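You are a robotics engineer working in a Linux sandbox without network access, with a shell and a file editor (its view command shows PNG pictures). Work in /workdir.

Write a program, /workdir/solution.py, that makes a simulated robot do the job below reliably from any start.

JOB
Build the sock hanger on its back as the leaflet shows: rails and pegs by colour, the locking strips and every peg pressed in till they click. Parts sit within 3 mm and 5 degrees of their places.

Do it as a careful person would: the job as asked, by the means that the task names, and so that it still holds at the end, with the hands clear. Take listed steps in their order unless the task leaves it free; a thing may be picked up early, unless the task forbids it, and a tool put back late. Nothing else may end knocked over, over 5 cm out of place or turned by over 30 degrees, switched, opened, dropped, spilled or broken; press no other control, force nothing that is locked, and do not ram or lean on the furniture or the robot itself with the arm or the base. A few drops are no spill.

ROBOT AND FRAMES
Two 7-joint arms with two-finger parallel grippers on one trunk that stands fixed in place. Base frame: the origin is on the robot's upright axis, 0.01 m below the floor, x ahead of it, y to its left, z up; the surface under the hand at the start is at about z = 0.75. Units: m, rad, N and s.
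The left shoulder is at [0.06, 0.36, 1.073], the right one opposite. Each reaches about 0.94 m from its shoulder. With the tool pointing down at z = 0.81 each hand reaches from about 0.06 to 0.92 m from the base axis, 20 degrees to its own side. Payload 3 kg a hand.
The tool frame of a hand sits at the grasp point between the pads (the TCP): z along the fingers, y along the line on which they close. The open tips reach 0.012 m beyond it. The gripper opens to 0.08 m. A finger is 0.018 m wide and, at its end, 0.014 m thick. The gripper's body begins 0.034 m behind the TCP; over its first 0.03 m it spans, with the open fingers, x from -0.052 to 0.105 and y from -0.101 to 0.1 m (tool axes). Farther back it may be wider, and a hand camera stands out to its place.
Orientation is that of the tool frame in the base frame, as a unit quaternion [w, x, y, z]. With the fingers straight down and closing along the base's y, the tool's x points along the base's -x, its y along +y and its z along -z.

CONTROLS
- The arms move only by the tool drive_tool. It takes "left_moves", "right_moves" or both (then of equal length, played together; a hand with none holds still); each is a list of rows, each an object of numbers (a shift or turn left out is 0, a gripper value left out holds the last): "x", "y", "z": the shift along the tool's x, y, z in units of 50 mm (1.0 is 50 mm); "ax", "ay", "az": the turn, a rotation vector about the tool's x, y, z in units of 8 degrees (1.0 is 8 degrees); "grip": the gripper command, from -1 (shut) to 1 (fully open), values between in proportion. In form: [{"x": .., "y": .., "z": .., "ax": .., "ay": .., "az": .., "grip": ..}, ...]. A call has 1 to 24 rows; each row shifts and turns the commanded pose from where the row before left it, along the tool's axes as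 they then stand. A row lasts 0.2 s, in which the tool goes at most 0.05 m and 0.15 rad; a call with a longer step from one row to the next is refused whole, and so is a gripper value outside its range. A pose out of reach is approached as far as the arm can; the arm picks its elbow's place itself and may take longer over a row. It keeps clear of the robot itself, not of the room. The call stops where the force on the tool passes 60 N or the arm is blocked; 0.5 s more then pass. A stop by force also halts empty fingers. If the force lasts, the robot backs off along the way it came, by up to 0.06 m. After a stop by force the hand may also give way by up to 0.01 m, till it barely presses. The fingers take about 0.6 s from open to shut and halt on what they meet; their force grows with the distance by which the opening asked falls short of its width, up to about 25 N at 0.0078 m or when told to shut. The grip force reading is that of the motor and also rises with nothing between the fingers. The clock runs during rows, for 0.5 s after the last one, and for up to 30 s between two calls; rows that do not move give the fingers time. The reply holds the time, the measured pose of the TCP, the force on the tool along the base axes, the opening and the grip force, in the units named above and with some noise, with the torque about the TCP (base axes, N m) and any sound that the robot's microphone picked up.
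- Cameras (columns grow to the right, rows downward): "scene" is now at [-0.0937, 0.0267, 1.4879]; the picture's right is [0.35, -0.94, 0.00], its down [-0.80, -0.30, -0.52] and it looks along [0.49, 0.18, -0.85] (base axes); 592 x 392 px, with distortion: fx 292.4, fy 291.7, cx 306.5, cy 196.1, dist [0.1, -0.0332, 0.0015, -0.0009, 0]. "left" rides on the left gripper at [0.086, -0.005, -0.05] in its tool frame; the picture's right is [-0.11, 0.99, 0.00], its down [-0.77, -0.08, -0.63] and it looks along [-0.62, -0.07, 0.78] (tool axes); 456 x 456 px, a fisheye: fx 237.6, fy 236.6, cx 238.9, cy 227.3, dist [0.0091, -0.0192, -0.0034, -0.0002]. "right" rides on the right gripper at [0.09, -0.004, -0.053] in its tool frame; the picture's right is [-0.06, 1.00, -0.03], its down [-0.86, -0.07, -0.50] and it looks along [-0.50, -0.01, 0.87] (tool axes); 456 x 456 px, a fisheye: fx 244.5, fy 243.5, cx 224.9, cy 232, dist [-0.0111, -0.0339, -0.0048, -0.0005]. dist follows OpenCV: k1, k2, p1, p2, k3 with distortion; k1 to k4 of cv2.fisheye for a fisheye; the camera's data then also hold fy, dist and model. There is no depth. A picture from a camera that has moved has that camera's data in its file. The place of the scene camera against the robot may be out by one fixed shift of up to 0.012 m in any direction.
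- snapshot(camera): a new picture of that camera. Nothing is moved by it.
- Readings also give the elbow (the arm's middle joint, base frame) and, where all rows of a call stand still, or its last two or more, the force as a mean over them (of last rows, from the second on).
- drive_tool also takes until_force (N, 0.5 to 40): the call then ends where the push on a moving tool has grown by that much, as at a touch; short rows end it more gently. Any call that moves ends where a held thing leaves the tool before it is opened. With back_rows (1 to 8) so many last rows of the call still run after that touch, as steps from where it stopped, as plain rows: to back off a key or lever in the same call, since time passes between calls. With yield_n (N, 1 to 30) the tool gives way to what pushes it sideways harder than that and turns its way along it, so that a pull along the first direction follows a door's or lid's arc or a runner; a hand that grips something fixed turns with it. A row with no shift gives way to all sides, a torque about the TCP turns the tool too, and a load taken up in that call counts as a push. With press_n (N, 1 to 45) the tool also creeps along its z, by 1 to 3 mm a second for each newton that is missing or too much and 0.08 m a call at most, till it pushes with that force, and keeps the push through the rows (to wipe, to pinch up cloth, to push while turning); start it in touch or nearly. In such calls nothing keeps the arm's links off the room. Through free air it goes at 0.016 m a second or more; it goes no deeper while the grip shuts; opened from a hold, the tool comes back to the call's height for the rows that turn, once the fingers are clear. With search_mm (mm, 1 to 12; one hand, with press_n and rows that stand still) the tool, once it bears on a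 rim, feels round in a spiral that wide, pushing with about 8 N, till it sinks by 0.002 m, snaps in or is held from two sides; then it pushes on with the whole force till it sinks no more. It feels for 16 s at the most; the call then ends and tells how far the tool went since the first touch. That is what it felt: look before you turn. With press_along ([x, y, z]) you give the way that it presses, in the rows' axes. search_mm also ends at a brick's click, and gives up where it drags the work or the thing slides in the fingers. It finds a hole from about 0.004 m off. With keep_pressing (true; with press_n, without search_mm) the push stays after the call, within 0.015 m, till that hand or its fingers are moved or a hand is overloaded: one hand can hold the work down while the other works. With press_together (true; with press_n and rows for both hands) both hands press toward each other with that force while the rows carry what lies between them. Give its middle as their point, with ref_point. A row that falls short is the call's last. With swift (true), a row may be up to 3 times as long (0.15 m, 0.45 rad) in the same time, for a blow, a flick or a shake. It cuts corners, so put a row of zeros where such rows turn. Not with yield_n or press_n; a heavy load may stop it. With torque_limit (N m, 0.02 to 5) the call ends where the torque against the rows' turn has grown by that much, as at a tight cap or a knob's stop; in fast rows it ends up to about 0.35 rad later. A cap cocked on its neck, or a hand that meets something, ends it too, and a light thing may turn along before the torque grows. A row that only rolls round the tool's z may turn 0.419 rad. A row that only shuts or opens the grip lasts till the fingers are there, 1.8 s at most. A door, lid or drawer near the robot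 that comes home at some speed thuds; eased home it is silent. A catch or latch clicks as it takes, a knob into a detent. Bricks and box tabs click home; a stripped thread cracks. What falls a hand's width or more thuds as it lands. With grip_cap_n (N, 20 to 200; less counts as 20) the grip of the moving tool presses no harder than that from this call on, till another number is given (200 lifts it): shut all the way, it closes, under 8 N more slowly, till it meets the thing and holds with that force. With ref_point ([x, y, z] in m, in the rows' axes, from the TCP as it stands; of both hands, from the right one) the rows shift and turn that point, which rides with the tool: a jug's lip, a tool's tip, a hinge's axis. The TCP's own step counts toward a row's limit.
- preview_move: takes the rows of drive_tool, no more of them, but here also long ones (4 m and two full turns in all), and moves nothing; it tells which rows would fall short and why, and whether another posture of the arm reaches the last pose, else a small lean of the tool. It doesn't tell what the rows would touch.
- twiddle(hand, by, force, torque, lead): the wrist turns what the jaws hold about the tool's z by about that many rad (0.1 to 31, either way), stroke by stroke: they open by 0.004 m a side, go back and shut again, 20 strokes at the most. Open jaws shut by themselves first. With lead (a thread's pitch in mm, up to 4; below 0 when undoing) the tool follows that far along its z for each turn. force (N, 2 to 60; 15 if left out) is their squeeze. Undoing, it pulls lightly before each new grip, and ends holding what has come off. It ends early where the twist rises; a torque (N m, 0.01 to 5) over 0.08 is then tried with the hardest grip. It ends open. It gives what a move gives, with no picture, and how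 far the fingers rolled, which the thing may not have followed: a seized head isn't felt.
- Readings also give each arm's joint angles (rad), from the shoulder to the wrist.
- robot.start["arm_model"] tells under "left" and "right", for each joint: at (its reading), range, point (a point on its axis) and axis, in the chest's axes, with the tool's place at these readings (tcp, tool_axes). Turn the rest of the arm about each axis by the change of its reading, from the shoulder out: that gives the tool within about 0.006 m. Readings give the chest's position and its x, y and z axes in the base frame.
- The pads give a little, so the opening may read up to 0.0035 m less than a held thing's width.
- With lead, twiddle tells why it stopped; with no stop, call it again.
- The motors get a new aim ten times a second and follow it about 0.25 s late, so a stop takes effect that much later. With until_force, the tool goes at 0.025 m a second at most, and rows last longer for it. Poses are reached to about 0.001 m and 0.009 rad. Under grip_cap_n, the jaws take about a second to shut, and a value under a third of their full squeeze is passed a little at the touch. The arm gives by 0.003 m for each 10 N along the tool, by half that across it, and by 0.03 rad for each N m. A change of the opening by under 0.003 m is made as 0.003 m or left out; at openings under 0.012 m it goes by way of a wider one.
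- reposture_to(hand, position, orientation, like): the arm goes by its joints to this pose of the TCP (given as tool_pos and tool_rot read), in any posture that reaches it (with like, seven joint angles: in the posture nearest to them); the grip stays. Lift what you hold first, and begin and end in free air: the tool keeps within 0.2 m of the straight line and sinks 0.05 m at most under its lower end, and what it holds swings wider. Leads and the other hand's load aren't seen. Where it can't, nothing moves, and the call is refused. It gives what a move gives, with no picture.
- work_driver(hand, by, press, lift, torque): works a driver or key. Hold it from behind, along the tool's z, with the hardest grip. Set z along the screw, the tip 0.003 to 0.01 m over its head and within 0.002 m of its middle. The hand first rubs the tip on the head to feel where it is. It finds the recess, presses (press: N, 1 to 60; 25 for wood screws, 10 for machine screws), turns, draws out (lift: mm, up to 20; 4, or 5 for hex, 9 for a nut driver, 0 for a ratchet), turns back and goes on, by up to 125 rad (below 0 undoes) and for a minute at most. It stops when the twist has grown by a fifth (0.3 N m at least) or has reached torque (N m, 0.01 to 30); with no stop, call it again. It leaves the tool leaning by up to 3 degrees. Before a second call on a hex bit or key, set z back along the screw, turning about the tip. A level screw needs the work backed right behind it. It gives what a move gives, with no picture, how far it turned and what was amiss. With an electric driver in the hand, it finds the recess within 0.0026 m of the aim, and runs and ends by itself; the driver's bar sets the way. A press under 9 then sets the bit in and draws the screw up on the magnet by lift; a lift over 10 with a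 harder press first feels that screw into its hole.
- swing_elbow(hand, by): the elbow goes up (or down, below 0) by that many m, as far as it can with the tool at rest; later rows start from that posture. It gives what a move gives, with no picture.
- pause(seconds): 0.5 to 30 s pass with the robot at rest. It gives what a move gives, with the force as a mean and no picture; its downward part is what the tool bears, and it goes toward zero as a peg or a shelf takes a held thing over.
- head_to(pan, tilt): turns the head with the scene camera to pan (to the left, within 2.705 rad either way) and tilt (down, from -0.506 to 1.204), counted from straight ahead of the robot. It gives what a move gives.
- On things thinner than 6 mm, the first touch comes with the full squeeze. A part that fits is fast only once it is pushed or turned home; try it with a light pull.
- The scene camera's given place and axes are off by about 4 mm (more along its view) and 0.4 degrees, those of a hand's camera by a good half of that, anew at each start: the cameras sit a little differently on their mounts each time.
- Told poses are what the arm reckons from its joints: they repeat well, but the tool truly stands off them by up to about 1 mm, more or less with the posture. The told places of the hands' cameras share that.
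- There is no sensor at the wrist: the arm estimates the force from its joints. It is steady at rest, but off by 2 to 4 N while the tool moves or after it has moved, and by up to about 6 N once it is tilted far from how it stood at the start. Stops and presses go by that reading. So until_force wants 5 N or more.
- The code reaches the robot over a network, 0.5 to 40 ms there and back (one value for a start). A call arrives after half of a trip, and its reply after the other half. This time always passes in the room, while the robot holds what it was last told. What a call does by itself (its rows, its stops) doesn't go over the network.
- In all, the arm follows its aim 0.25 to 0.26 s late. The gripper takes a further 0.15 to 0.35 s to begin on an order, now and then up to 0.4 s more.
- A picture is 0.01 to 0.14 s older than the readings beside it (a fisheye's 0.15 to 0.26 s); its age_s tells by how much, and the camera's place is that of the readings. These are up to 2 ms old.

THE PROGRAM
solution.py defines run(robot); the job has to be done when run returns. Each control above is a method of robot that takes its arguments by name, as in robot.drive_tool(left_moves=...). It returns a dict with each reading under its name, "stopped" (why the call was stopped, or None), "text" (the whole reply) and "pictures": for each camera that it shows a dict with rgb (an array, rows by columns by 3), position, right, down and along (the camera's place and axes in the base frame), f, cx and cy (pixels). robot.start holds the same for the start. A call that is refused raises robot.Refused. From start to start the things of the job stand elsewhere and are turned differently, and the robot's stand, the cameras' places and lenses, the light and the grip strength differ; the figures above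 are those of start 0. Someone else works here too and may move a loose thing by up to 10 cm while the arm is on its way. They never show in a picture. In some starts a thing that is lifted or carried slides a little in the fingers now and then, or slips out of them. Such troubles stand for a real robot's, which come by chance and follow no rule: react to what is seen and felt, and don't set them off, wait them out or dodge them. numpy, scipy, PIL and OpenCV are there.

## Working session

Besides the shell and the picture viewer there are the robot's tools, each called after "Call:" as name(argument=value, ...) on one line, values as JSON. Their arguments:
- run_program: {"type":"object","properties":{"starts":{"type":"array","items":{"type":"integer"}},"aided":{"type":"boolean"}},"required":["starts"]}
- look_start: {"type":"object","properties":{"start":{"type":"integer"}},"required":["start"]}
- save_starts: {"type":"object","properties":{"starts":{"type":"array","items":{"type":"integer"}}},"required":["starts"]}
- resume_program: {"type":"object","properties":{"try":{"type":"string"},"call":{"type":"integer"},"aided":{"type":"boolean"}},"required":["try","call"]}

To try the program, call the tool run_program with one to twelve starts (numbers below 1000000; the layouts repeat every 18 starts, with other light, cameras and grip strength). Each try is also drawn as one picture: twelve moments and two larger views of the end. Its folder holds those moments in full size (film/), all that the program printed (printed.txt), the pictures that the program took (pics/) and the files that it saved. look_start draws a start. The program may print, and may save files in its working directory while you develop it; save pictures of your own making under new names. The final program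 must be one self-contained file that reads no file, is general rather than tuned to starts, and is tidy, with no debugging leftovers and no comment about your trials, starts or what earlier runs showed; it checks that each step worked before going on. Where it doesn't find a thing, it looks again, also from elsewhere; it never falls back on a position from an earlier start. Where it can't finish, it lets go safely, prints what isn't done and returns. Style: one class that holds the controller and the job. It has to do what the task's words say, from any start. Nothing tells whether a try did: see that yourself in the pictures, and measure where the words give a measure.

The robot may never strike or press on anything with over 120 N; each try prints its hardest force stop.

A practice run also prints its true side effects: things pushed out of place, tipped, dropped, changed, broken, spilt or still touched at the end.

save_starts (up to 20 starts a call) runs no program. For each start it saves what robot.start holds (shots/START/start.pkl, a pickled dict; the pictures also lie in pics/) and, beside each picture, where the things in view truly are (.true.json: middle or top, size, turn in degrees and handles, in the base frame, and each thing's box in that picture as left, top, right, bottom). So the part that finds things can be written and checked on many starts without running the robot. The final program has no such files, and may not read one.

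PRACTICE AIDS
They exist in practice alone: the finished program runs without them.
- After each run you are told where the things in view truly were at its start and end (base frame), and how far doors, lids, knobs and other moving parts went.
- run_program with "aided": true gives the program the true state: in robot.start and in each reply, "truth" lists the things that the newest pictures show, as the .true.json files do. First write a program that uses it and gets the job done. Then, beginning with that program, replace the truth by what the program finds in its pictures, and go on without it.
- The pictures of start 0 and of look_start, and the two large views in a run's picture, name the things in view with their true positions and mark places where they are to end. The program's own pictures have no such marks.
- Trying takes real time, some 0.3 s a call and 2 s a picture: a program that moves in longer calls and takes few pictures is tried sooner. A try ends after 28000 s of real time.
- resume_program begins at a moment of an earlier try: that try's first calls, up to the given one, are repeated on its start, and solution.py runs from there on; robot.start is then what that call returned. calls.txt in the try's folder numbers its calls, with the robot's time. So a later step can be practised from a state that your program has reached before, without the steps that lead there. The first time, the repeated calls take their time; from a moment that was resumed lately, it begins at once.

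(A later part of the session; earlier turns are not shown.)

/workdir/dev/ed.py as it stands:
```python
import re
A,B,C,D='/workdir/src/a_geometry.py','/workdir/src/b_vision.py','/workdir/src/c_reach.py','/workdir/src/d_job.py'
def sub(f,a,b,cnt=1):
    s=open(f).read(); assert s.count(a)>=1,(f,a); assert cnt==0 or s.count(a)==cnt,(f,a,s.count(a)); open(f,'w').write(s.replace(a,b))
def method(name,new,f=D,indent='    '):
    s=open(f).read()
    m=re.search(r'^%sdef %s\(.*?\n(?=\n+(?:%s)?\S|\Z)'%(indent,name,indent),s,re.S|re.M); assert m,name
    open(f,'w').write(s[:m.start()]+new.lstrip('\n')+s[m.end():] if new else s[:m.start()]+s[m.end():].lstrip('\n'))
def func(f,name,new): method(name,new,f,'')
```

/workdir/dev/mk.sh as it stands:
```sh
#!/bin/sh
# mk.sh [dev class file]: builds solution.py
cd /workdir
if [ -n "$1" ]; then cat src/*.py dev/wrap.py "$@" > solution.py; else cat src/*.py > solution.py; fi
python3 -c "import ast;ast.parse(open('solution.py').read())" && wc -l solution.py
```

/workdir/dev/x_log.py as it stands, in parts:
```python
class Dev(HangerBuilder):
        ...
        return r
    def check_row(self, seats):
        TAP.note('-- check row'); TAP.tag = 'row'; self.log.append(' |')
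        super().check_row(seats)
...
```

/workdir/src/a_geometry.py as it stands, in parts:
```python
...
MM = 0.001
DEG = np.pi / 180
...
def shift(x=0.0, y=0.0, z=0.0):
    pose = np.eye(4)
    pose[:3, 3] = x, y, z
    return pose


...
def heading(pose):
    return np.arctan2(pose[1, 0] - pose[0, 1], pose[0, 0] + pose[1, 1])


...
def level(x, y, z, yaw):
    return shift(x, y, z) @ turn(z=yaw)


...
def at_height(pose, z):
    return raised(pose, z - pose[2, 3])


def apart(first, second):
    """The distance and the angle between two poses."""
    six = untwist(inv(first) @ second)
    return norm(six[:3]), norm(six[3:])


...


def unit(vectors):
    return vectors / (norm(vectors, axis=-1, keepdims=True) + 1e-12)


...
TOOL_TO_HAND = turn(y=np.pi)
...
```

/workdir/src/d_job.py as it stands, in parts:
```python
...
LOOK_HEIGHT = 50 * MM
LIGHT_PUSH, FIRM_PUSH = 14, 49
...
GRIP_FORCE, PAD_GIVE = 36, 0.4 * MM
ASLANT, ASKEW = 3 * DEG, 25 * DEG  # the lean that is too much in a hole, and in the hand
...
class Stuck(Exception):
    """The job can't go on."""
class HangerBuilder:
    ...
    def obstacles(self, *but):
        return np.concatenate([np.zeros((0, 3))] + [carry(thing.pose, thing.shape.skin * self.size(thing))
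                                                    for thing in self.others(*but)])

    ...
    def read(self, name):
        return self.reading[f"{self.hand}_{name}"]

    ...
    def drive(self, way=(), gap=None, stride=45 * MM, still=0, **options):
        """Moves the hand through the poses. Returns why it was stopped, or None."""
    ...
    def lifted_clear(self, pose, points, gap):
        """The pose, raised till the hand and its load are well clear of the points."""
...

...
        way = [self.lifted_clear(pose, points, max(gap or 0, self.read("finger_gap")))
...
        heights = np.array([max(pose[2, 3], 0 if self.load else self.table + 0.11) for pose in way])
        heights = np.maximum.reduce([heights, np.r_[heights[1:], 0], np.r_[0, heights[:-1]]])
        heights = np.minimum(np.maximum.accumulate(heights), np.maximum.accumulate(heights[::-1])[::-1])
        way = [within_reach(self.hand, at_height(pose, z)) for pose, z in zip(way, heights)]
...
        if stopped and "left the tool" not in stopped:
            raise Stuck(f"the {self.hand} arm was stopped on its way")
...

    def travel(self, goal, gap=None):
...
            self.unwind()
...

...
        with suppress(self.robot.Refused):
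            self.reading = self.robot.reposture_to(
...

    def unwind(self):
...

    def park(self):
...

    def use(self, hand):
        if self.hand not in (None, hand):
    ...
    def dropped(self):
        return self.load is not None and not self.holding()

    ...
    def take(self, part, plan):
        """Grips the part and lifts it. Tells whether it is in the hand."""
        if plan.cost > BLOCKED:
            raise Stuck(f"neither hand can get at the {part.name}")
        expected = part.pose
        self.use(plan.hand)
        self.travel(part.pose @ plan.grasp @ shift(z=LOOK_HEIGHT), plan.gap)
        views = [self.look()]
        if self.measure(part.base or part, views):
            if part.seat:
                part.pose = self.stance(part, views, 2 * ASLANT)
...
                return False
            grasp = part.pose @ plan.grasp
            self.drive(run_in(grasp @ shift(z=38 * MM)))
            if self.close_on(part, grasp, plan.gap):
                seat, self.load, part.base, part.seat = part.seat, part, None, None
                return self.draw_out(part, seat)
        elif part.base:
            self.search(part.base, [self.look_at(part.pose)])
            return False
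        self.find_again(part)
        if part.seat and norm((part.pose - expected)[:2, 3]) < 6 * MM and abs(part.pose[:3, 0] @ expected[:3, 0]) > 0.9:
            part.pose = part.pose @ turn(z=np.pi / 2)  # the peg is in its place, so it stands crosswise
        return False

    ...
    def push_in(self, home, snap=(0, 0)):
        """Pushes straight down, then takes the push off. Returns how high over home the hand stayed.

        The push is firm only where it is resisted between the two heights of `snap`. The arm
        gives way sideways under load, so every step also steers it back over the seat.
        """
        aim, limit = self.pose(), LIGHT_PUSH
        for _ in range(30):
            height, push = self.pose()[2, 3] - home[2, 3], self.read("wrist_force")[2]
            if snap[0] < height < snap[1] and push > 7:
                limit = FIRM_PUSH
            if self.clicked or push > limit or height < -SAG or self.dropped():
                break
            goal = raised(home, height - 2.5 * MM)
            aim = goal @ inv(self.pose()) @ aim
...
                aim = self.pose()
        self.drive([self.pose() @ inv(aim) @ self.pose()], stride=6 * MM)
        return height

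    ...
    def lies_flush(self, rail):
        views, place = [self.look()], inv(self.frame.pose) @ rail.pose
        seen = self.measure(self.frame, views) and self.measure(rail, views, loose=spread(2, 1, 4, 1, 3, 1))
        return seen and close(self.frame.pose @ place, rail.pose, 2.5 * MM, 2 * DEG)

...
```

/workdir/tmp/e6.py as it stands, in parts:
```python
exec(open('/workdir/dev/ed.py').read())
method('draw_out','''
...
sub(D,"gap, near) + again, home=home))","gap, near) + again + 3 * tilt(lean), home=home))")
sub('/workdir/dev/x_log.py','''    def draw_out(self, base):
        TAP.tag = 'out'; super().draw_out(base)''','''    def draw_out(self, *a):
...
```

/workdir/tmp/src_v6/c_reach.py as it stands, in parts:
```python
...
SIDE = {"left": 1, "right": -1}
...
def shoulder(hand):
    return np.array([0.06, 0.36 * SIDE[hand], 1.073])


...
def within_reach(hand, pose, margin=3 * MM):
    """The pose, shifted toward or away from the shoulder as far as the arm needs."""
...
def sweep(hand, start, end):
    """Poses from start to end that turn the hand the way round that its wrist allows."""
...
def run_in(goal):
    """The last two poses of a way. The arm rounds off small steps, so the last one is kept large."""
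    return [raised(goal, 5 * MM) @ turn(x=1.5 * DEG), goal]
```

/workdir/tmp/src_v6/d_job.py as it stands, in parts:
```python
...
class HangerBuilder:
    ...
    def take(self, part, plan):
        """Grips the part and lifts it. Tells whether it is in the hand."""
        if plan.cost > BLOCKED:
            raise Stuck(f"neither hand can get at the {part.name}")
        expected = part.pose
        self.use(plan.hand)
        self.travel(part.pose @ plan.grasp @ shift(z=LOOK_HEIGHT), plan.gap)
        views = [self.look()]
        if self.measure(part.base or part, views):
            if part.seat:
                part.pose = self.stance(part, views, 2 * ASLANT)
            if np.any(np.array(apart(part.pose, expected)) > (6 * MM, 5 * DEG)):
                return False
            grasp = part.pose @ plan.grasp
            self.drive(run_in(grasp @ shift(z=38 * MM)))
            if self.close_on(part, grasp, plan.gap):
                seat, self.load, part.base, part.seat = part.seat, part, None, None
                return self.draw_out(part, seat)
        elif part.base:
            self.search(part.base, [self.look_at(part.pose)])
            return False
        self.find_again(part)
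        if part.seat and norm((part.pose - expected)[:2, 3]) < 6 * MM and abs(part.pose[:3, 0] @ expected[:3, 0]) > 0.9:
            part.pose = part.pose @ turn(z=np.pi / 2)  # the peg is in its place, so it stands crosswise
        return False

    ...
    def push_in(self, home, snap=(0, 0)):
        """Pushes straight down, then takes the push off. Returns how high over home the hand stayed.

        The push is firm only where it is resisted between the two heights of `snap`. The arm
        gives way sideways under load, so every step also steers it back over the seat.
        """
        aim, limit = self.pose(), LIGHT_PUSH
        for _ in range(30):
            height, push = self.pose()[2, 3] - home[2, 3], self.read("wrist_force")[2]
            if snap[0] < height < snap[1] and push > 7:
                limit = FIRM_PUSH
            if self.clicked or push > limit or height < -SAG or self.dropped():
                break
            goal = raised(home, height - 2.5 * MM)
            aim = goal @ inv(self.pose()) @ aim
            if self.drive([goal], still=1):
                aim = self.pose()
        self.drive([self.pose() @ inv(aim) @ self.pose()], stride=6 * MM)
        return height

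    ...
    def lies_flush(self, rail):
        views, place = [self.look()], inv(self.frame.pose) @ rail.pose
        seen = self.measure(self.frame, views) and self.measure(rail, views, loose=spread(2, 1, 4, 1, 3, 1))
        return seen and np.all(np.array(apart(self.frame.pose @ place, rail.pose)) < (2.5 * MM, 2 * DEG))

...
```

```bash
cd /workdir && cat > tmp/e1.py <<'E'
exec(open('/workdir/dev/ed.py').read())
method('travel','''
    def glide(self, goal, gap=None):
        """Goes to the goal as low as the things on the way allow. Tells whether it came to rest there."""
        points, goal = self.obstacles(self.load), within_reach(self.hand, goal)
        way = [self.lifted_clear(pose, points, max(gap or 0, self.read("finger_gap")))
               for pose in sweep(self.hand, self.pose(), goal)]
        heights = np.array([max(pose[2, 3], 0 if self.load else self.table + 0.11) for pose in way])
        heights = np.maximum.reduce([heights, np.r_[heights[1:], 0], np.r_[0, heights[:-1]]])
        heights = np.minimum(np.maximum.accumulate(heights), np.maximum.accumulate(heights[::-1])[::-1])
        way = [within_reach(self.hand, at_height(pose, z)) for pose, z in zip(way, heights)]
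        stopped = self.drive(way + run_in(goal), gap, still=2)
        if stopped and "left the tool" not in stopped:
            raise Stuck(f"the {self.hand} arm was stopped on its way")
        return close(self.pose(), goal, 4 * MM, 3 * DEG)

    def travel(self, goal, gap=None):
        """Goes to the goal, by way of a better posture where a joint runs out of travel."""
        if not self.glide(goal, gap) and not self.dropped():
            self.unwind()
            self.glide(goal, gap)

    def square_up(self, pose):
        """Goes to a pose high over the table and brings the elbow back over the arm there."""
        self.glide(pose)
        quaternion = Rotation.from_matrix((pose @ TOOL_TO_HAND)[:3, :3]).as_quat()
        with suppress(self.robot.Refused):
            self.reading = self.robot.reposture_to(
                hand=self.hand, position=pose[:3, 3].tolist(), orientation=np.roll(quaternion, 1).tolist(),
                like=[float(heading(pose)), -0.4, 0.0, 2.5, 0.0, 1.0, 0.0])
''')
method('unwind','''
    def unwind(self):
        self.square_up(level(*shoulder(self.hand), 10 * DEG * SIDE[self.hand]) @ shift(0.42, 0, -0.01))
''')
method('park','''
    def park(self):
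        self.square_up(level(*shoulder(self.hand), 65 * DEG * SIDE[self.hand]) @ shift(0.46, 0, -0.03))
''')
sub(A,'''def unit(vectors):''','''def close(first, second, distance, angle):
    return bool(np.all(np.array(apart(first, second)) < (distance, angle)))


def unit(vectors):''')
sub(D,"if np.any(np.array(apart(part.pose, expected)) > (6 * MM, 5 * DEG)):","if not close(part.pose, expected, 6 * MM, 5 * DEG):")
sub(D,"np.all(np.array(apart(self.frame.pose @ place, rail.pose)) < (2.5 * MM, 2 * DEG))","close(self.frame.pose @ place, rail.pose, 2.5 * MM, 2 * DEG)")
sub(D,"""            if self.drive([goal], still=1):
""","""            if self.drive([goal], still=1) or apart(aim, self.pose())[0] > MOST_GIVE:
""")
sub(D,"LIGHT_PUSH, FIRM_PUSH = 14, 49\n","LIGHT_PUSH, FIRM_PUSH = 14, 49\nMOST_GIVE = 30 * MM  # more than the arm yields under a firm push\n")
E
python3 tmp/e1.py && grep -h "pushed" -B2 runs/025_start6[4578]/trace.txt | grep " drive " | awk '{print $4}' | sort | uniq -c; sed -n 278,290p src/d_job.py
```

```text
     15 1
     82 2
     17 3
    def calibrate(self):
        """Fits the hand camera's mount, the kit's scale and the table's height to views of the frame."""
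        camera_loose = np.r_[spread(1.6, 1.6, 3, 0.25, 0.25, 0.25), 0.06]
        for needed in (0.72, 0.6, 0.5):
            views = [self.look_at(self.frame.pose, *where) for where in CALIBRATION_VIEWS]
            for _ in filter(self.spot_frame, views):
                result = fit([self.frame], self.frame.pose, views, self.scale, spread(8, 8, 20, 0.2, 0.2, 3),
                             radii=(14, 10, 6, 3, 2, 2), camera_loose=camera_loose)
                if result.support > needed:
                    self.frame.pose, self.table = result.pose, result.pose[2, 3]
                    self.scale, self.mounts[self.hand] = result.scale, result.mount
                    for view in views:
                        view.pose = view.pose @ result.mount
```

```bash
cd /workdir && grep -n "def glide\|def travel\|def square_up\|def unwind\|def park\|MOST_GIVE\|def close(" src/*.py && python3 - <<'E'
exec(open('/workdir/dev/ed.py').read())
f='/workdir/dev/x_log.py'
if 'def glide' not in open(f).read():
    sub(f,"    def check_row(self, seats):","""    def glide(self, goal, gap=None):
        r = super().glide(goal, gap)
        if not r: self.log.append('(SHORT@%d)' % TAP.n)
        return r
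    def check_row(self, seats):""")
E
sh dev/mk.sh dev/x_log.py
```

```text
src/a_geometry.py:104:def close(first, second, distance, angle):
src/d_job.py:40:MOST_GIVE = 30 * MM  # more than the arm yields under a firm push
src/d_job.py:150:    def glide(self, goal, gap=None):
src/d_job.py:164:    def travel(self, goal, gap=None):
src/d_job.py:170:    def square_up(self, pose):
src/d_job.py:179:    def unwind(self):
src/d_job.py:182:    def park(self):
src/d_job.py:560:            if self.drive([goal], still=1) or apart(aim, self.pose())[0] > MOST_GIVE:
1750 solution.py
```

Call:
run_program(starts=[86,87,88,89,90,91], aided=true)

```text
start 86: the program ran to its end; ended at 813 s after 500 calls; force stops 0; side effects: none; picture: runs/033_start86/film.png
truly, at the start (base frame, m): hanger frame middle [0.631, 0.245, 0.761], turned -89.0 degrees; blue rail middle [0.669, 0.488, 0.754], turned -83.0 degrees; yellow rail middle [0.655, 0.439, 0.754], turned -88.0 degrees; green rail middle [0.563, 0.692, 0.754], turned -100.0 degrees; pink rail middle [0.48, 0.257, 0.754], turned 10.0 degrees; blue swivel peg middle [0.606, -0.1, 0.791], turned -166.0 degrees; blue swivel peg middle [0.516, -0.173, 0.791], turned -13.0 degrees; blue swivel peg middle [0.639, -0.168, 0.791], turned 119.0 degrees; yellow swivel peg middle [0.676, -0.074, 0.791], turned -25.0 degrees; yellow swivel peg middle [0.573, -0.032, 0.791], turned -153.0 degrees; yellow swivel peg middle [0.625, -0.053, 0.791], turned 173.0 degrees; green swivel peg middle [0.587, -0.147, 0.791], turned 70.0 degrees; green swivel peg middle [0.62, -0.215, 0.791], turned -15.0 degrees; green swivel peg middle [0.535, -0.126, 0.791], turned 101.0 degrees; pink swivel peg middle [0.568, -0.194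, 0.791], turned 130.0 degrees; pink swivel peg middle [0.657, -0.121, 0.791], turned -17.0 degrees
truly, at the end (base frame, m): hanger frame middle [0.627, 0.246, 0.761], turned -89.0 degrees; blue rail middle [0.624, 0.355, 0.763], turned -89.0 degrees; yellow rail middle [0.625, 0.283, 0.763], turned -89.0 degrees; green rail middle [0.627, 0.21, 0.763], turned -89.0 degrees; pink rail middle [0.628, 0.137, 0.763], turned 91.0 degrees; blue swivel peg middle [0.572, 0.354, 0.796], turned -89.0 degrees; blue swivel peg middle [0.624, 0.355, 0.796], turned 91.0 degrees; blue swivel peg middle [0.677, 0.356, 0.796], turned -89.0 degrees; yellow swivel peg middle [0.573, 0.281, 0.797], turned 90.0 degrees; yellow swivel peg middle [0.625, 0.283, 0.796], turned -88.0 degrees; yellow swivel peg middle [0.678, 0.284, 0.797], turned -89.0 degrees; green swivel peg middle [0.574, 0.209, 0.796], turned 92.0 degrees; green swivel peg middle [0.627, 0.21, 0.796], turned -89.0 degrees; green swivel peg middle [0.68, 0.211, 0.796], turned 91.0 degrees; pink swivel peg middle [0.681, 0.138, 0.796], turned -89.0 degrees; pink swivel peg middle [0.628, 0.137, 0.796], turned 91.0 degrees
The sock hanger is built.
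s1.010 G30  yRlw. gRl. bRl. pRl. oSl.P! oSl! bPls-2.{slid@199 -0 4 t0}! bPl.! bPl! | yPl.! yP{kick@295 z0 t5}l.! yPl! |/1.5:3 gPl! gPrs-2.l! gPl! | pPl! pPl.! pPl! | tilts

start 87: the program ran to its end; ended at 794 s after 519 calls; force stops 0; side effects: none; picture: runs/033_start87/film.png
truly, at the start (base frame, m): hanger frame middle [0.599, 0.264, 0.751], turned -88.0 degrees; blue rail middle [0.555, 0.451, 0.744], turned 82.0 degrees; yellow rail middle [0.437, 0.175, 0.744], turned 12.0 degrees; green rail middle [0.526, 0.57, 0.744], turned 102.0 degrees; pink rail middle [0.445, 0.489, 0.744], turned -68.0 degrees; blue swivel peg middle [0.66, -0.132, 0.779], turned 6.0 degrees; blue swivel peg middle [0.553, -0.153, 0.779], turned -180.0 degrees; blue swivel peg middle [0.65, -0.084, 0.779], turned -179.0 degrees; yellow swivel peg middle [0.578, 0.002, 0.779], turned -81.0 degrees; yellow swivel peg middle [0.544, -0.105, 0.779], turned 42.0 degrees; yellow swivel peg middle [0.607, -0.142, 0.779], turned 43.0 degrees; green swivel peg middle [0.534, -0.056, 0.779], turned -168.0 degrees; green swivel peg middle [0.64, -0.035, 0.779], turned -129.0 degrees; green swivel peg middle [0.525, -0.008, 0.779], turned -135.0 degrees; pink swivel peg middle [0.631, 0.013, 0.779], turned -67.0 degrees; pink swivel peg middle [0.587, -0.046, 0.779], turned -11.0 degrees
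truly, at the end (base frame, m): hanger frame middle [0.6, 0.261, 0.751], turned -89.0 degrees; blue rail middle [0.597, 0.367, 0.752], turned 91.0 degrees; yellow rail middle [0.599, 0.296, 0.752], turned 91.0 degrees; green rail middle [0.6, 0.226, 0.752], turned 91.0 degrees; pink rail middle [0.602, 0.155, 0.752], turned -89.0 degrees; blue swivel peg middle [0.648, 0.368, 0.785], turned 91.0 degrees; blue swivel peg middle [0.597, 0.367, 0.785], turned -90.0 degrees; blue swivel peg middle [0.546, 0.366, 0.785], turned -89.0 degrees; yellow swivel peg middle [0.65, 0.297, 0.785], turned -89.0 degrees; yellow swivel peg middle [0.599, 0.296, 0.785], turned 92.0 degrees; yellow swivel peg middle [0.548, 0.295, 0.785], turned 90.0 degrees; green swivel peg middle [0.652, 0.227, 0.786], turned -89.0 degrees; green swivel peg middle [0.6, 0.226, 0.785], turned -90.0 degrees; green swivel peg middle [0.549, 0.224, 0.785], turned -89.0 degrees; pink swivel peg middle [0.551, 0.154, 0.785], turned -89.0 degrees; pink swivel peg middle [0.602, 0.155, 0.786], turned 91.0 degrees
The sock hanger is built.
s0.979 G37  yRl. gRl. bRl. pRl. oSl! oSl! bPl! bPl.! bPl! | yPl..! yPl.! yPl! | gPls-2.! gPl.{slid@392 2 5 t2}! gPls-3! | pPl..! pPl.! pPl! | tilts

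start 88: the program ran to its end; ended at 776 s after 474 calls; force stops 0; side effects: none; picture: runs/033_start88/film.png
truly, at the start (base frame, m): hanger frame middle [0.484, 0.161, 0.762], turned -81.0 degrees; blue rail middle [0.484, 0.542, 0.755], turned -79.0 degrees; yellow rail middle [0.468, 0.372, 0.755], turned -104.0 degrees; green rail middle [0.42, 0.454, 0.755], turned -93.0 degrees; pink rail middle [0.458, 0.685, 0.755], turned -151.0 degrees; blue swivel peg middle [0.573, -0.063, 0.792], turned 113.0 degrees; blue swivel peg middle [0.466, -0.107, 0.792], turned -100.0 degrees; blue swivel peg middle [0.525, -0.252, 0.792], turned 26.0 degrees; yellow swivel peg middle [0.612, -0.16, 0.792], turned -133.0 degrees; yellow swivel peg middle [0.486, -0.155, 0.792], turned 94.0 degrees; yellow swivel peg middle [0.519, -0.085, 0.792], turned -46.0 degrees; green swivel peg middle [0.539, -0.133, 0.792], turned 32.0 degrees; green swivel peg middle [0.578, -0.23, 0.792], turned -140.0 degrees; green swivel peg middle [0.505, -0.203, 0.792], turned -30.0 degrees; pink swivel peg middle [0.631, -0.208, 0.792], turned -70.0 degrees; pink swivel peg middle [0.559, -0.182, 0.792], turned -24.0 degrees
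truly, at the end (base frame, m): hanger frame middle [0.488, 0.161, 0.762], turned -82.0 degrees; blue rail middle [0.471, 0.272, 0.763], turned -82.0 degrees; yellow rail middle [0.482, 0.198, 0.763], turned -82.0 degrees; green rail middle [0.493, 0.124, 0.763], turned -82.0 degrees; pink rail middle [0.503, 0.05, 0.763], turned 98.0 degrees; blue swivel peg middle [0.417, 0.265, 0.798], turned -82.0 degrees; blue swivel peg middle [0.471, 0.272, 0.799], turned -82.0 degrees; blue swivel peg middle [0.525, 0.28, 0.798], turned 99.0 degrees; yellow swivel peg middle [0.428, 0.19, 0.798], turned -82.0 degrees; yellow swivel peg middle [0.482, 0.198, 0.798], turned 99.0 degrees; yellow swivel peg middle [0.536, 0.206, 0.799], turned 98.0 degrees; green swivel peg middle [0.439, 0.116, 0.798], turned 98.0 degrees; green swivel peg middle [0.493, 0.124, 0.798], turned -81.0 degrees; green swivel peg middle [0.547, 0.132, 0.799], turned -81.0 degrees; pink swivel peg middle [0.557, 0.058, 0.798], turned -82.0 degrees; pink swivel peg middle [0.503, 0.05, 0.798], turned -82.0 degrees
The sock hanger is built.
s1.040 G38  yRl. gRl. bRlw. pRlw. oSl.P! oSl! bPl! bPls-2.! bPl! | yPl..! yPl! yPl! | gPl.! gPr! gPr! | pPr! pPr.! pPr! | tilts

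start 89: the program ran to its end; ended at 727 s after 474 calls; force stops 0; side effects: none; picture: runs/033_start89/film.png
truly, at the start (base frame, m): hanger frame middle [0.508, -0.003, 0.756], turned -93.0 degrees; blue rail middle [0.368, 0.108, 0.749], turned -10.0 degrees; yellow rail middle [0.513, 0.476, 0.749], turned -138.0 degrees; green rail middle [0.578, 0.203, 0.749], turned -75.0 degrees; pink rail middle [0.659, -0.034, 0.749], turned 5.0 degrees; blue swivel peg middle [0.449, -0.295, 0.785], turned -104.0 degrees; blue swivel peg middle [0.43, -0.249, 0.785], turned -14.0 degrees; blue swivel peg middle [0.481, -0.228, 0.785], turned -113.0 degrees; yellow swivel peg middle [0.5, -0.274, 0.785], turned -47.0 degrees; yellow swivel peg middle [0.55, -0.253, 0.785], turned 2.0 degrees; yellow swivel peg middle [0.469, -0.341, 0.785], turned -153.0 degrees; green swivel peg middle [0.519, -0.32, 0.785], turned 124.0 degrees; green swivel peg middle [0.531, -0.207, 0.785], turned -102.0 degrees; green swivel peg middle [0.57, -0.299, 0.785], turned 43.0 degrees; pink swivel peg middle [0.589, -0.345, 0.785], turned -105.0 degrees; pink swivel peg middle [0.488, -0.387, 0.785], turned -114.0 degrees
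truly, at the end (base frame, m): hanger frame middle [0.511, -0.004, 0.756], turned -92.0 degrees; blue rail middle [0.516, 0.104, 0.757], turned 88.0 degrees; yellow rail middle [0.513, 0.032, 0.757], turned -92.0 degrees; green rail middle [0.511, -0.039, 0.757], turned -92.0 degrees; pink rail middle [0.507, -0.111, 0.757], turned 88.0 degrees; blue swivel peg middle [0.568, 0.102, 0.79], turned -92.0 degrees; blue swivel peg middle [0.516, 0.104, 0.79], turned 87.0 degrees; blue swivel peg middle [0.465, 0.106, 0.79], turned -92.0 degrees; yellow swivel peg middle [0.461, 0.034, 0.79], turned -93.0 degrees; yellow swivel peg middle [0.513, 0.032, 0.79], turned 87.0 degrees; yellow swivel peg middle [0.564, 0.029, 0.79], turned -93.0 degrees; green swivel peg middle [0.52, -0.318, 0.785], turned 124.0 degrees; green swivel peg middle [0.562, -0.041, 0.79], turned -93.0 degrees; green swivel peg middle [0.57, -0.296, 0.785], turned 43.0 degrees; pink swivel peg middle [0.59, -0.342, 0.785], turned -104.0 degrees; pink swivel peg middle [0.489, -0.386, 0.785], turned -114.0 degrees
Stopped: there is no room to lay the green peg 12 down. Not put in: green peg, green peg, green peg, pink peg, pink peg, pink peg.
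s0.993 G33  gRl. yRl(h 1 -3 p-0){slid@78 2 -2 t0}. bRl. pRl. oSl! oSl! bPl.s-2.s-3! bPl.s-4{slid@219 1 3 t0}! bPls-2! | yPl.s2! yPr! yPr{slid@323 1 3 t1}! | gPrs4^8.7@346f0.4s4^8.8@363f0.2s4^8.8@380f0.2s5^9.0@397f0.0s5^8.9@414f0.2s5^9.0@431f0.2s6^8.6@448f-0.0s6^8.2@465(down@467)(down@467)(SHORT@472) tilts

start 90: the program ran to its end; ended at 1238 s after 753 calls; force stops 1, the hardest at 78 N; side effects: none; picture: runs/033_start90/film.png
truly, at the start (base frame, m): hanger frame middle [0.444, 0.271, 0.764], turned -76.0 degrees; blue rail middle [0.282, 0.266, 0.757], turned 6.0 degrees; yellow rail middle [0.416, 0.62, 0.757], turned -85.0 degrees; green rail middle [0.393, 0.782, 0.757], turned 108.0 degrees; pink rail middle [0.311, 0.468, 0.757], turned -82.0 degrees; blue swivel peg middle [0.411, -0.103, 0.795], turned 29.0 degrees; blue swivel peg middle [0.468, -0.09, 0.795], turned 70.0 degrees; blue swivel peg middle [0.514, -0.025, 0.795], turned -180.0 degrees; yellow swivel peg middle [0.537, -0.129, 0.795], turned 77.0 degrees; yellow swivel peg middle [0.388, 0.001, 0.795], turned 52.0 degrees; yellow swivel peg middle [0.445, 0.014, 0.795], turned -91.0 degrees; green swivel peg middle [0.502, 0.027, 0.795], turned 25.0 degrees; green swivel peg middle [0.456, -0.038, 0.795], turned 104.0 degrees; green swivel peg middle [0.525, -0.077, 0.795], turned -5.0 degrees; pink swivel peg middle [0.399, -0.051, 0.795], turned -168.0 degrees; pink swivel peg middle [0.422, -0.155, 0.795], turned 166.0 degrees
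truly, at the end (base frame, m): hanger frame middle [0.444, 0.273, 0.764], turned -76.0 degrees; blue rail middle [0.415, 0.384, 0.765], turned -76.0 degrees; yellow rail middle [0.435, 0.309, 0.765], turned -76.0 degrees; green rail middle [0.454, 0.235, 0.765], turned 104.0 degrees; pink rail middle [0.471, 0.161, 0.765], turned -76.0 degrees; blue swivel peg middle [0.362, 0.371, 0.801], turned -77.0 degrees; blue swivel peg middle [0.415, 0.384, 0.801], turned 104.0 degrees; blue swivel peg middle [0.469, 0.397, 0.801], turned -76.0 degrees; yellow swivel peg middle [0.381, 0.296, 0.801], turned 104.0 degrees; yellow swivel peg middle [0.435, 0.309, 0.801], turned 104.0 degrees; yellow swivel peg middle [0.489, 0.323, 0.801], turned -76.0 degrees; green swivel peg middle [0.508, 0.248, 0.801], turned -76.0 degrees; green swivel peg middle [0.454, 0.235, 0.801], turned 104.0 degrees; green swivel peg middle [0.4, 0.222, 0.801], turned -76.0 degrees; pink swivel peg middle [0.418, 0.147, 0.801], turned 104.0 degrees; pink swivel peg middle [0.472, 0.161, 0.801], turned -76.0 degrees
The sock hanger is built.
s1.063 G34  gRlw. yRl(h -0 -2 p0)w. pRl{slid@95 1 -3 t1}(h 1 -3 p-0). bRrww.(LOST@132)(face 0 t1 z9)(SHORT@141)lw. oSl! oSl! bPl..! bPl.! bPl<OUT@263>(SHORT@263)(LOST@263)(face 0 t3 z16)[room@270 pPls-2. gPl. yPl. gPr. gPrs-3.]r{kick@378 z-4 t1}H^12.1@387f-4.0s-4! | pPls-2{slid@434 3 1 t4}. yPl{slid@452 1 3 t0}{slid@457 0 4 t1}^-7.0@465f6.7./3.2:0l.! yPl^8.8@534f-0.8! yPl! | gPl! gPls-2.! gPls-2! | pPl! pPl.! pPl! | tilts 2,

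start 91: the program ran to its end; ended at 1052 s after 498 calls; force stops 0; side effects: none; picture: runs/033_start91/film.png
truly, at the start (base frame, m): hanger frame middle [0.561, 0.07, 0.763], turned -83.0 degrees; blue rail middle [0.7, 0.14, 0.756], turned -1.0 degrees; yellow rail middle [0.43, 0.105, 0.756], turned -176.0 degrees; green rail middle [0.667, 0.524, 0.756], turned -46.0 degrees; pink rail middle [0.57, 0.326, 0.756], turned -98.0 degrees; blue swivel peg middle [0.714, -0.176, 0.791], turned 82.0 degrees; blue swivel peg middle [0.6, -0.147, 0.791], turned -168.0 degrees; blue swivel peg middle [0.539, -0.223, 0.791], turned 63.0 degrees; yellow swivel peg middle [0.57, -0.185, 0.791], turned 65.0 degrees; yellow swivel peg middle [0.672, -0.143, 0.791], turned 117.0 degrees; yellow swivel peg middle [0.683, -0.214, 0.791], turned 147.0 degrees; green swivel peg middle [0.642, -0.181, 0.791], turned 86.0 degrees; green swivel peg middle [0.611, -0.219, 0.791], turned 176.0 degrees; green swivel peg middle [0.623, -0.29, 0.791], turned -58.0 degrees; pink swivel peg middle [0.63, -0.11, 0.791], turned -147.0 degrees; pink swivel peg middle [0.653, -0.252, 0.791], turned -165.0 degrees
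truly, at the end (base frame, m): hanger frame middle [0.558, 0.067, 0.763], turned -82.0 degrees; blue rail middle [0.542, 0.171, 0.764], turned 98.0 degrees; yellow rail middle [0.553, 0.102, 0.764], turned -82.0 degrees; green rail middle [0.563, 0.033, 0.764], turned -82.0 degrees; pink rail middle [0.574, -0.036, 0.764], turned -82.0 degrees; blue swivel peg middle [0.592, 0.178, 0.796], turned 98.0 degrees; blue swivel peg middle [0.542, 0.171, 0.797], turned -81.0 degrees; blue swivel peg middle [0.492, 0.163, 0.797], turned 99.0 degrees; yellow swivel peg middle [0.503, 0.094, 0.798], turned 98.0 degrees; yellow swivel peg middle [0.553, 0.102, 0.797], turned 98.0 degrees; yellow swivel peg middle [0.603, 0.109, 0.796], turned 98.0 degrees; green swivel peg middle [0.513, 0.025, 0.796], turned 98.0 degrees; green swivel peg middle [0.563, 0.033, 0.797], turned 98.0 degrees; green swivel peg middle [0.613, 0.04, 0.796], turned -82.0 degrees; pink swivel peg middle [0.63, -0.108, 0.791], turned -148.0 degrees; pink swivel peg middle [0.596, -0.204, 0.772], turned -8.0 degrees
Stopped: the pink peg 10 is nowhere to be seen. Not put in: pink peg, pink peg.
s0.969 G36  gRlw. yRlw. bRl. pRl(h 2 -2 p-0).(LOST@127)(face 0 t1 z7)l(h 2 -1 p-1)w. oSl! oSl! bP{kick@187 z-0 t9}ls-3.s-3! bPls-2.s-2! bPr! | yPr.! yPr.! yPr! | gPr! gPr<OUT@349>(SHORT@349)(LOST@349)(face 1 t0 z16)l(down@372)(LOST@376)(face 1 t0 z1)lH.s2! gPr! | pPr! pPr<OUT@464>(SHORT@464)(LOST@464) tilts 91,
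```

```bash
cd /workdir && python3 dev/tr.py 033_start89 "== green peg 12" 45 | grep -v "^ fit .* peg 1 v [13]" | cut -c1-170; python3 dev/tr.py 033_start89 380 100 | grep -E "fit (white|green rail)|pushed|uf7|hold ch" | cut -c1-150;  python3 dev/tr.py 033_start89 465 20 | cut -c1-220
```

```text
== green peg 12
-- take green peg 12 right 0.80 [0. 0. 45.77 0. 0. 180.] gap 29.9 to green rail 0.052000000000000005 0
333 r 11 532.1 -206.0 847.4 y -9.3 L-0.1 0.1 F [-0.3 -0.7 0.8] g29.6 0.1 
334 snapshot right #69 take green peg 12
 fit wood block 7 v 1 at [511.5 -295.8 742.] 22.9 d [0.49 0.07 -1.55 -0.06 0. 0.03] sup 1.00 share 1.00 n 130
 stance 1.3 share 0.96 true [0]
335 r 2 532.8 -206.8 834.8 y -9.4 L-0.1 -0.4 F [-1.9 -0.6 0.6] g29.6 0.1 
336 r 1 uf12 532.4 -205.9 796.2 y -9.4 L-0.2 0.2 F [-0.9 0.1 0.4] g29.6 0.1 
337 r 1 {'grip_cap_n': 36} 532.5 -205.5 796.4 y -9.3 L-0.0 0.3 F [-0.6 -0.1 0.8] g12.0 33.0 
338 r 3 532.7 -205.0 813.9 y -9.4 L-0.0 0.3 F [-0.9 0.0 -0.6] g12.0 33.5  | [2.1 0.3 -1.7] t1/0.0
339 r 10 560.4 -17.2 851.3 y -2.5 L0.1 0.1 F [-0.2 -0.1 0.2] g12.0 32.7  | [1.8 -0.1 -1.1] t1/0.3
340 snapshot right #70 line green peg 12
 fit white frame 13 v 1 at [511.1 -4.2 741.4] -2.7 d [0.44 -0.27 -2.19 0.24 -0.15 -0.11] sup 0.74 share 0.80 n 593
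 fit green rail 1 v 1 at [508.2 -39.6 751.5] -2.5 d [-0.56 0.33 -0. -0. 0. 0.14] sup 0.41 share 0.71 n 142
 hold changed [0.01 -0.26 0. 0.17 0. 0.05]
 swing 3.5
341 r 6 559.5 -42.8 839.0 y -2.5 L0.1 0.0 F [-1.5 -0.5 0.5] g12.0 33.1  | [2. -0.4 -1.8] t1/0.3
342 r 2 uf7 559.5 -42.4 810.4 y -2.5 L0.1 0.0 F [-0.3 -0.3 0.7] g12.0 33.2 STOP  | [2. 0. -1.2] t1/0.3
343 r 2 559.6 -42.3 810.3 y -2.5 L-0.0 0.3 F [-1.2 -1.6 7.7] g12.0 33.2  | [2. 0.1 -1.1] t1/0.2
344 r 2 559.6 -42.4 810.3 y -2.5 L0.5 0.2 F [-0.4 -2.1 11.1] g12.0 32.7  | [2. 0.1 -1.1] t1/0.3
345 r 2 559.3 -41.9 810.5 y -2.5 L0.1 -0.2 F [-0.3 -3.4 15.9] g12.0 32.7  | [1.8 0.5 -1.3] t1/0.6
346 r 2 559.1 -41.9 810.6 y -2.5 L0.1 0.0 F [0.6 -1.1 0.4] g12.0 33.2  | [1.6 0.5 -1.4] t1/0.3
 pushed green peg 12 8.7 False first touch [0.3 -0.1 8.6]
347 r 3 558.5 -41.6 827.2 y -2.5 L0.1 0.0 F [-0.1 -0.2 -0.6] g12.0 33.4  | [2. -0.2 -1.] t1/0.3
348 snapshot right #71 out
 fit white frame 13 v 1 at [511.6 -4.1 741.4] -2.8 d [0.55 0.1 -2.14 0.14 -0.04 -0.15] sup 0.72 share 0.79 n 518
349 r 6 561.3 -18.1 852.9 y -2.6 L0.2 0.2 F [-0.4 0.1 -0.2] g12.0 32.6  | [1.7 0.4 -0.7] t1/0.1
350 snapshot right #72 line green peg 12
 fit white frame 13 v 1 at [511.8 -4.1 741.1] -2.8 d [0.14 0.04 -2.48 0.22 0.01 0.03] sup 0.70 share 0.75 n 595
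 fit green rail 1 v 1 at [508.4 -39.1 751.5] -2.5 d [-0.44 0.37 -0. -0. 0. 0.06] sup 0.43 share 0.70 n 139
 hold changed [0.01 -0.33 -0. 0.28 0. 0.1]
351 r 6 559.7 -36.2 838.3 y -2.6 L0.7 0.0 F [-0.5 -1.0 -0.5] g12.0 33.3  | [2.2 0.9 -1.1] t1/0.4
352 r 2 uf7 559.5 -35.7 810.5 y -2.6 L0.7 0.0 F [-0.3 0.2 0.3] g12.0 33.1 STOP  | [2. 0.4 -1.3] t1/0.4
353 r 2 559.7 -35.6 810.4 y -2.6 L0.5 0.0 F [-1.7 0.8 6.7] g12.0 33.1  | [2.2 0.4 -1.2] t1/0.3
354 r 2 560.2 -35.7 810.5 y -3.0 L0.6 0.4 F [-2.1 1.1 11.1] g12.0 32.4  | [2.6 1.4 -1.3] t1/0.1
355 r 2 560.2 -35.6 810.4 y -2.4 L0.5 0.1 F [-2.2 1.1 14.8] g12.0 32.8  | [2.6 0.4 -1.2] t1/0.2
356 r 2 560.4 -35.8 810.6 y -2.5 L-0.0 0.3 F [-0.5 -0.1 0.7] g12.0 32.7  | [1.8 1.1 -1.4] t1/0.5
 pushed green peg 12 8.6 False first touch [-0.2 0.8 8.7]
 swing 4.0
357 r 2 560.8 -35.7 819.5 y -2.5 L0.1 0.3 F [0.1 -0.5 -1.2] g12.0 33.0  | [2.2 0.3 -1.6] t1/0.3
358 r 6 558.9 -42.1 838.1 y -2.7 L0.7 0.1 F [-1.0 -0.1 0.1] g12.0 32.5  | [2.3 1. -1.2] t1/0.3
359 r 2 uf7 559.3 -43.0 810.3 y -2.7 L0.7 0.1 F [-0.1 0.1 1.4] g12.0 33.4 STOP  | [1.7 1. -1.4] t1/0.3
360 r 2 559.6 -41.7 810.3 y -2.7 L0.1 0.0 F [-0.8 -1.5 5.9] g12.0 33.2  | [2.1 0.3 -1.4] t1/0.5
361 r 2 559.7 -42.0 810.2 y -2.6 L0.6 0.1 F [-2.9 -1.5 12.4] g12.0 33.4  | [2.1 1. -1.3] t1/0.3
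362 r 2 559.7 -42.0 810.2 y -2.7 L0.6 0.0 F [-2.0 -1.5 16.3] g12.0 32.8  | [2.1 1. -1.3] t1/0.4
363 r 2 559.7 -41.8 810.3 y -2.7 L0.6 0.1 F [-0.4 0.2 1.3] g12.0 33.3  | [2.2 0.2 -1.4] t1/0.3
 pushed green peg 12 8.8 False first touch [-0.1 -0.6 8.9]
364 r 3 559.9 -41.6 827.3 y -2.6 L0.1 -0.1 F [-0.1 0.0 -0.6] g12.0 32.8  | [2.4 0.4 -1.4] t1/0.6
365 snapshot right #73 out
 fit white frame 13 v 1 at [512.6 -4.1 741.8] -2.9 d [0.77 0.08 -1.83 0.22 0.12 -0.1] sup 0.52 share 0.73 n 519
366 r 6 561.4 -17.9 851.9 y -2.7 L0.9 -0.1 F [-1.4 0.4 0.0] g12.0 32.8  | [1.9 0.2 -1.] t1/0.6
367 snapshot right #74 line green peg 12
 fit white frame 13 v 1 at [511.5 -4.1 741.3] -2.7 d [-1.07 -0.06 -2.24 0.33 -0.2 0.19] sup 0.53 share 0.76 n 594
 fit green rail 1 v 1 at [509.1 -38.8 751.5] -2.6 d [0.96 0.31 -0. -0. 0. -0.14] sup 0.49 share 0.74 n 138
 hold changed [0.01 -0.18 0. -0.21 0. -0.21]
368 r 6 560.2 -36.1 838.4 y -2.7 L0.2 0.3 F [-0.7 -0.1 -1.0] g12.0 33.1  | [2.6 1. -1.5] t1/0.0
369 r 2 uf7 560.1 -35.9 810.4 y -2.7 L0.2 0.3 F [-1.5 -0.5 0.2] g12.0 33.1 STOP  | [2.5 1.2 -1.5] t1/0.0
370 r 2 560.0 -35.6 810.3 y -2.2 L0.1 0.0 F [-3.8 -2.3 7.2] g12.0 32.4  | [2.5 0.4 -1.4] t1/0.4
371 r 2 560.2 -35.5 810.3 y -2.7 L0.1 0.2 F [-4.6 -1.0 10.9] g12.0 32.9  | [1.6 0.5 -1.4] t1/0.2
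372 r 2 560.4 -35.8 810.2 y -2.2 L0.6 0.4 F [-5.9 -1.9 15.8] g12.0 33.1  | [1.8 1.3 -1.3] t2/0.3
373 r 2 560.3 -35.8 810.4 y -2.2 L0.6 0.2 F [-1.6 -0.5 0.4] g12.0 33.1  | [1.7 1.3 -1.5] t2/0.3
 pushed green peg 12 8.8 False first touch [-0.3 0.3 9.]
 swing 4.2
374 r 2 560.3 -36.0 818.8 y -2.2 L0.5 0.2 F [-1.8 -0.6 -0.8] g12.0 33.2  | [2.7 1.1 -1.1] t2/0.2
375 r 6 560.3 -41.5 838.4 y -2.3 L0.2 2.1 F [-1.0 -0.1 0.0] g12.0 33.2  | [2.3 0.5 -1.8] t3/1.7
376 r 2 uf7 560.8 -42.4 810.3 y -2.3 L0.1 2.1 F [-1.0 0.7 0.3] g12.0 32.7 STOP  | [1.8 0.6 -1.7] t4/1.7
377 r 2 560.4 -42.0 810.2 y -2.7 L0.2 1.8 F [-0.4 -1.6 7.2] g12.0 33.0  | [2.5 1.1 -1.6] t3/1.5
 pushed green peg 12 8.8 False first touch [0.4 -0.2 9.1]
 fit white frame 13 v 1 at [511.8 -4.7 740.6] -2.6 d [0.38 -0.63 -2.97 0.35 -0.39 0.06] sup 0.71 share 0.78 n 524
 fit white frame 13 v 1 at [510.7 -4.9 741.] -2.5 d [-1.12 -0.2 -2.57 0.14 -0.23 0.13] sup 0.66 share 0.73 n 593
 fit green rail 1 v 1 at [507.9 -39.3 751.5] -2.7 d [-0.58 0.28 -0. -0. -0. -0.25] sup 0.44 share 0.72 n 140
 hold changed [0.01 0.13 -0.01 0.07 0. 0.12]
386 r 2 uf7 559.0 -36.7 810.3 y -2.7 L0.7 0.2 F [-1.5 -0.5 1.4] g12.0 33.2 STOP  | [2.4 0.3 -1.6] t2/0.4
 pushed green peg 12 8.7 False first touch [-0.2 -0. 9.]
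393 r 2 uf7 559.0 -43.2 810.2 y -2.6 L0.0 -1.8 F [0.6 -0.6 0.8] g12.0 33.1 STOP  | [2.8 0.7 -1.6] t0/2.2
 pushed green peg 12 9.0 False first touch [0.4 -0.6 9.2]
 fit white frame 13 v 1 at [512.1 -4.5 740.6] -2.5 d [1.34 0.44 -2.96 0.36 -0.38 0.04] sup 0.53 share 0.76 n 514
 fit white frame 13 v 1 at [511.8 -4.4 740.9] -2.4 d [-0.25 0.11 -2.67 0.52 -0.11 0.05] sup 0.61 share 0.70 n 596
 fit green rail 1 v 1 at [509. -38.5 751.5] -2.6 d [-0.03 0.27 -0. -0. 0. -0.02] sup 0.40 share 0.65 n 137
 hold changed [0.01 0.09 -0. 0.05 0. 0.2]
403 r 2 uf7 560.3 -35.8 810.2 y -2.6 L0.5 0.1 F [-0.9 -0.4 0.3] g12.0 32.9 STOP  | [2.7 1.1 -1.7] t2/0.3
 pushed green peg 12 8.9 False first touch [-0.1 0.3 9.1]
410 r 2 uf7 560.3 -40.8 810.1 y -3.0 L0.3 0.0 F [-1.2 0.1 1.5] g12.0 32.5 STOP  | [2.8 0.1 -1.6] t2/0.3
 pushed green peg 12 8.9 False first touch [0.1 -0.1 9.1]
 fit white frame 13 v 1 at [512.6 -4.6 741.] -2.5 d [0.82 -0.2 -2.61 0.39 -0.38 -0.11] sup 0.52 share 0.76 n 524
 fit white frame 13 v 1 at [511.9 -4.4 741.] -2.4 d [-0.73 0.15 -2.53 0.53 -0.13 0.11] sup 0.59 share 0.71 n 598
 fit green rail 1 v 1 at [509.2 -38.6 751.5] -2.6 d [0.05 0.28 -0. -0. 0. -0.04] sup 0.47 share 0.65 n 140
 hold changed [0.02 -0.11 -0.01 0.02 0. -0.07]
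420 r 2 uf7 560.3 -35.2 810.1 y -2.9 L0.3 0.4 F [-1.1 0.5 -0.2] g12.0 33.3 STOP  | [2.6 0.8 -1.6] t3/0.0
 pushed green peg 12 8.7 False first touch [-0.3 0.8 9.]
427 r 2 uf7 560.0 -43.4 810.0 y -2.7 L0.7 0.0 F [-0.6 0.5 0.9] g12.0 33.1 STOP  | [2.4 0.7 -1.7] t3/0.5
 pushed green peg 12 9.0 False first touch [-0.2 -0.2 9.2]
 fit white frame 13 v 1 at [512.6 -4.5 740.9] -2.4 d [0.71 -0.09 -2.66 0.55 -0.24 -0.] sup 0.55 share 0.72 n 515
 fit white frame 13 v 1 at [512.2 -4.7 741.5] -2.3 d [-0.42 -0.13 -2.03 0.66 0.02 0.09] sup 0.58 share 0.71 n 594
 fit green rail 1 v 1 at [509.8 -38.8 751.5] -2.6 d [0.25 0.09 -0. -0. 0. -0.11] sup 0.52 share 0.73 n 139
 hold changed [0.01 0.28 -0. -0.04 0. 0.11]
437 r 2 uf7 561.0 -36.2 809.5 y -2.9 L0.3 0.4 F [-0.9 1.3 0.5] g12.0 33.1 STOP  | [2.3 0.5 -1.2] t3/0.0
 pushed green peg 12 8.7 False first touch [-0.2 -0.3 8.6]
444 r 2 uf7 561.3 -42.1 809.7 y -3.1 L0.6 3.6 F [-1.5 0.5 1.8] g12.0 32.8 STOP  | [3. 0.7 -1.8] t7/3.2
 pushed green peg 12 8.6 False first touch [-0.2 -0.3 9.1]
 fit white frame 13 v 1 at [512. -4.4 741.] -2.3 d [-0.22 0.21 -2.57 0.64 -0.2 0.06] sup 0.57 share 0.70 n 525
 fit white frame 13 v 1 at [511.9 -4.6 741.9] -2.2 d [-0.08 -0.16 -1.66 0.78 0.17 0.06] sup 0.64 share 0.69 n 597
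 fit green rail 1 v 1 at [509.4 -38.6 751.4] -2.6 d [-0.1 0.07 -0. -0. 0. -0.04] sup 0.52 share 0.74 n 142
 hold changed [0.01 -0.06 0. -0.12 0. -0.07]
454 r 2 uf7 560.6 -35.1 809.8 y -2.9 L-0.0 0.1 F [0.0 -0.8 1.0] g12.0 32.8 STOP  | [2.9 0.6 -1.7] t3/0.3
 pushed green peg 12 9.0 False first touch [-0.3 0.5 9.2]
461 r 2 uf7 559.7 -41.6 809.0 y -2.9 L0.4 -10.1 F [-1.6 0.0 0.3] g12.0 33.1 STOP  | [1.8 0.1 -1.8] t7/4.0
 pushed green peg 12 8.2 False first touch [0.6 -0.1 8.4]
 fit white frame 13 v 1 at [513.2 -4.4 741.6] -2.1 d [1.32 0.29 -2. 0.47 0.12 0.12] sup 0.54 share 0.63 n 450
468 r 2 uf7 560.9 -41.0 808.7 y -2.5 L0.3 -10.3 F [-0.8 0.0 0.9] g12.0 33.1 STOP  | [2. 0.7 -1.5] t7/4.2
465 r 2 561.2 -40.7 809.0 y -2.5 L0.3 -10.2 F [-2.8 -1.1 1.5] g12.0 32.8  | [2.3 1. -1.8] t7/4.1
 pushed green peg 12 8.2 False first touch [0.6 -0.1 8.4]
466 r 3 561.7 -41.4 826.1 y -2.5 L0.3 -10.3 F [-0.4 -0.2 -0.3] g12.0 33.4  | [1.8 0.2 -0.9] t7/4.2
467 snapshot right #85 out
 fit white frame 13 v 1 at [513.2 -4.4 741.6] -2.1 d [1.32 0.29 -2. 0.47 0.12 0.12] sup 0.54 share 0.63 n 450
-- set down green peg 12
-- set down green peg 12
468 r 2 uf7 560.9 -41.0 808.7 y -2.5 L0.3 -10.3 F [-0.8 0.0 0.9] g12.0 33.1 STOP  | [2. 0.7 -1.5] t7/4.2
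469 r 1 560.9 -41.0 808.7 y -2.5 L0.3 -10.3 F [-0.6 0.0 0.8] g19.8 0.0 
470 r 5 552.0 -40.5 857.8 y -2.5 L0.3 -10.3 F [-0.8 -0.1 -0.5] g19.8 0.0 
471 r 24 258.1 -777.6 1046.8 y -64.5 L0.1 -0.2 F [-0.3 0.2 0.1] g19.8 0.1 J [-0.9 -0.2 -0.2 2.4 -0.1 1.0 0.0] 
472 r 2 258.2 -777.3 1046.8 y -64.5 L0.1 -0.2 F [-0.5 0.1 0.2] g19.8 0.2 J [-0.9 -0.2 -0.2 2.4 -0.1 1.0 0.0] 
473 repos r 0 254.4 -776.8 1043.1 y -65.0 L0.1 -0.2 F [0.2 0.5 -0.1] g19.8 0.1 J [-1.2 -0.2 0.1 2.4 0.0 1.0 -0.0] 
474 snapshot scene #86 out
```

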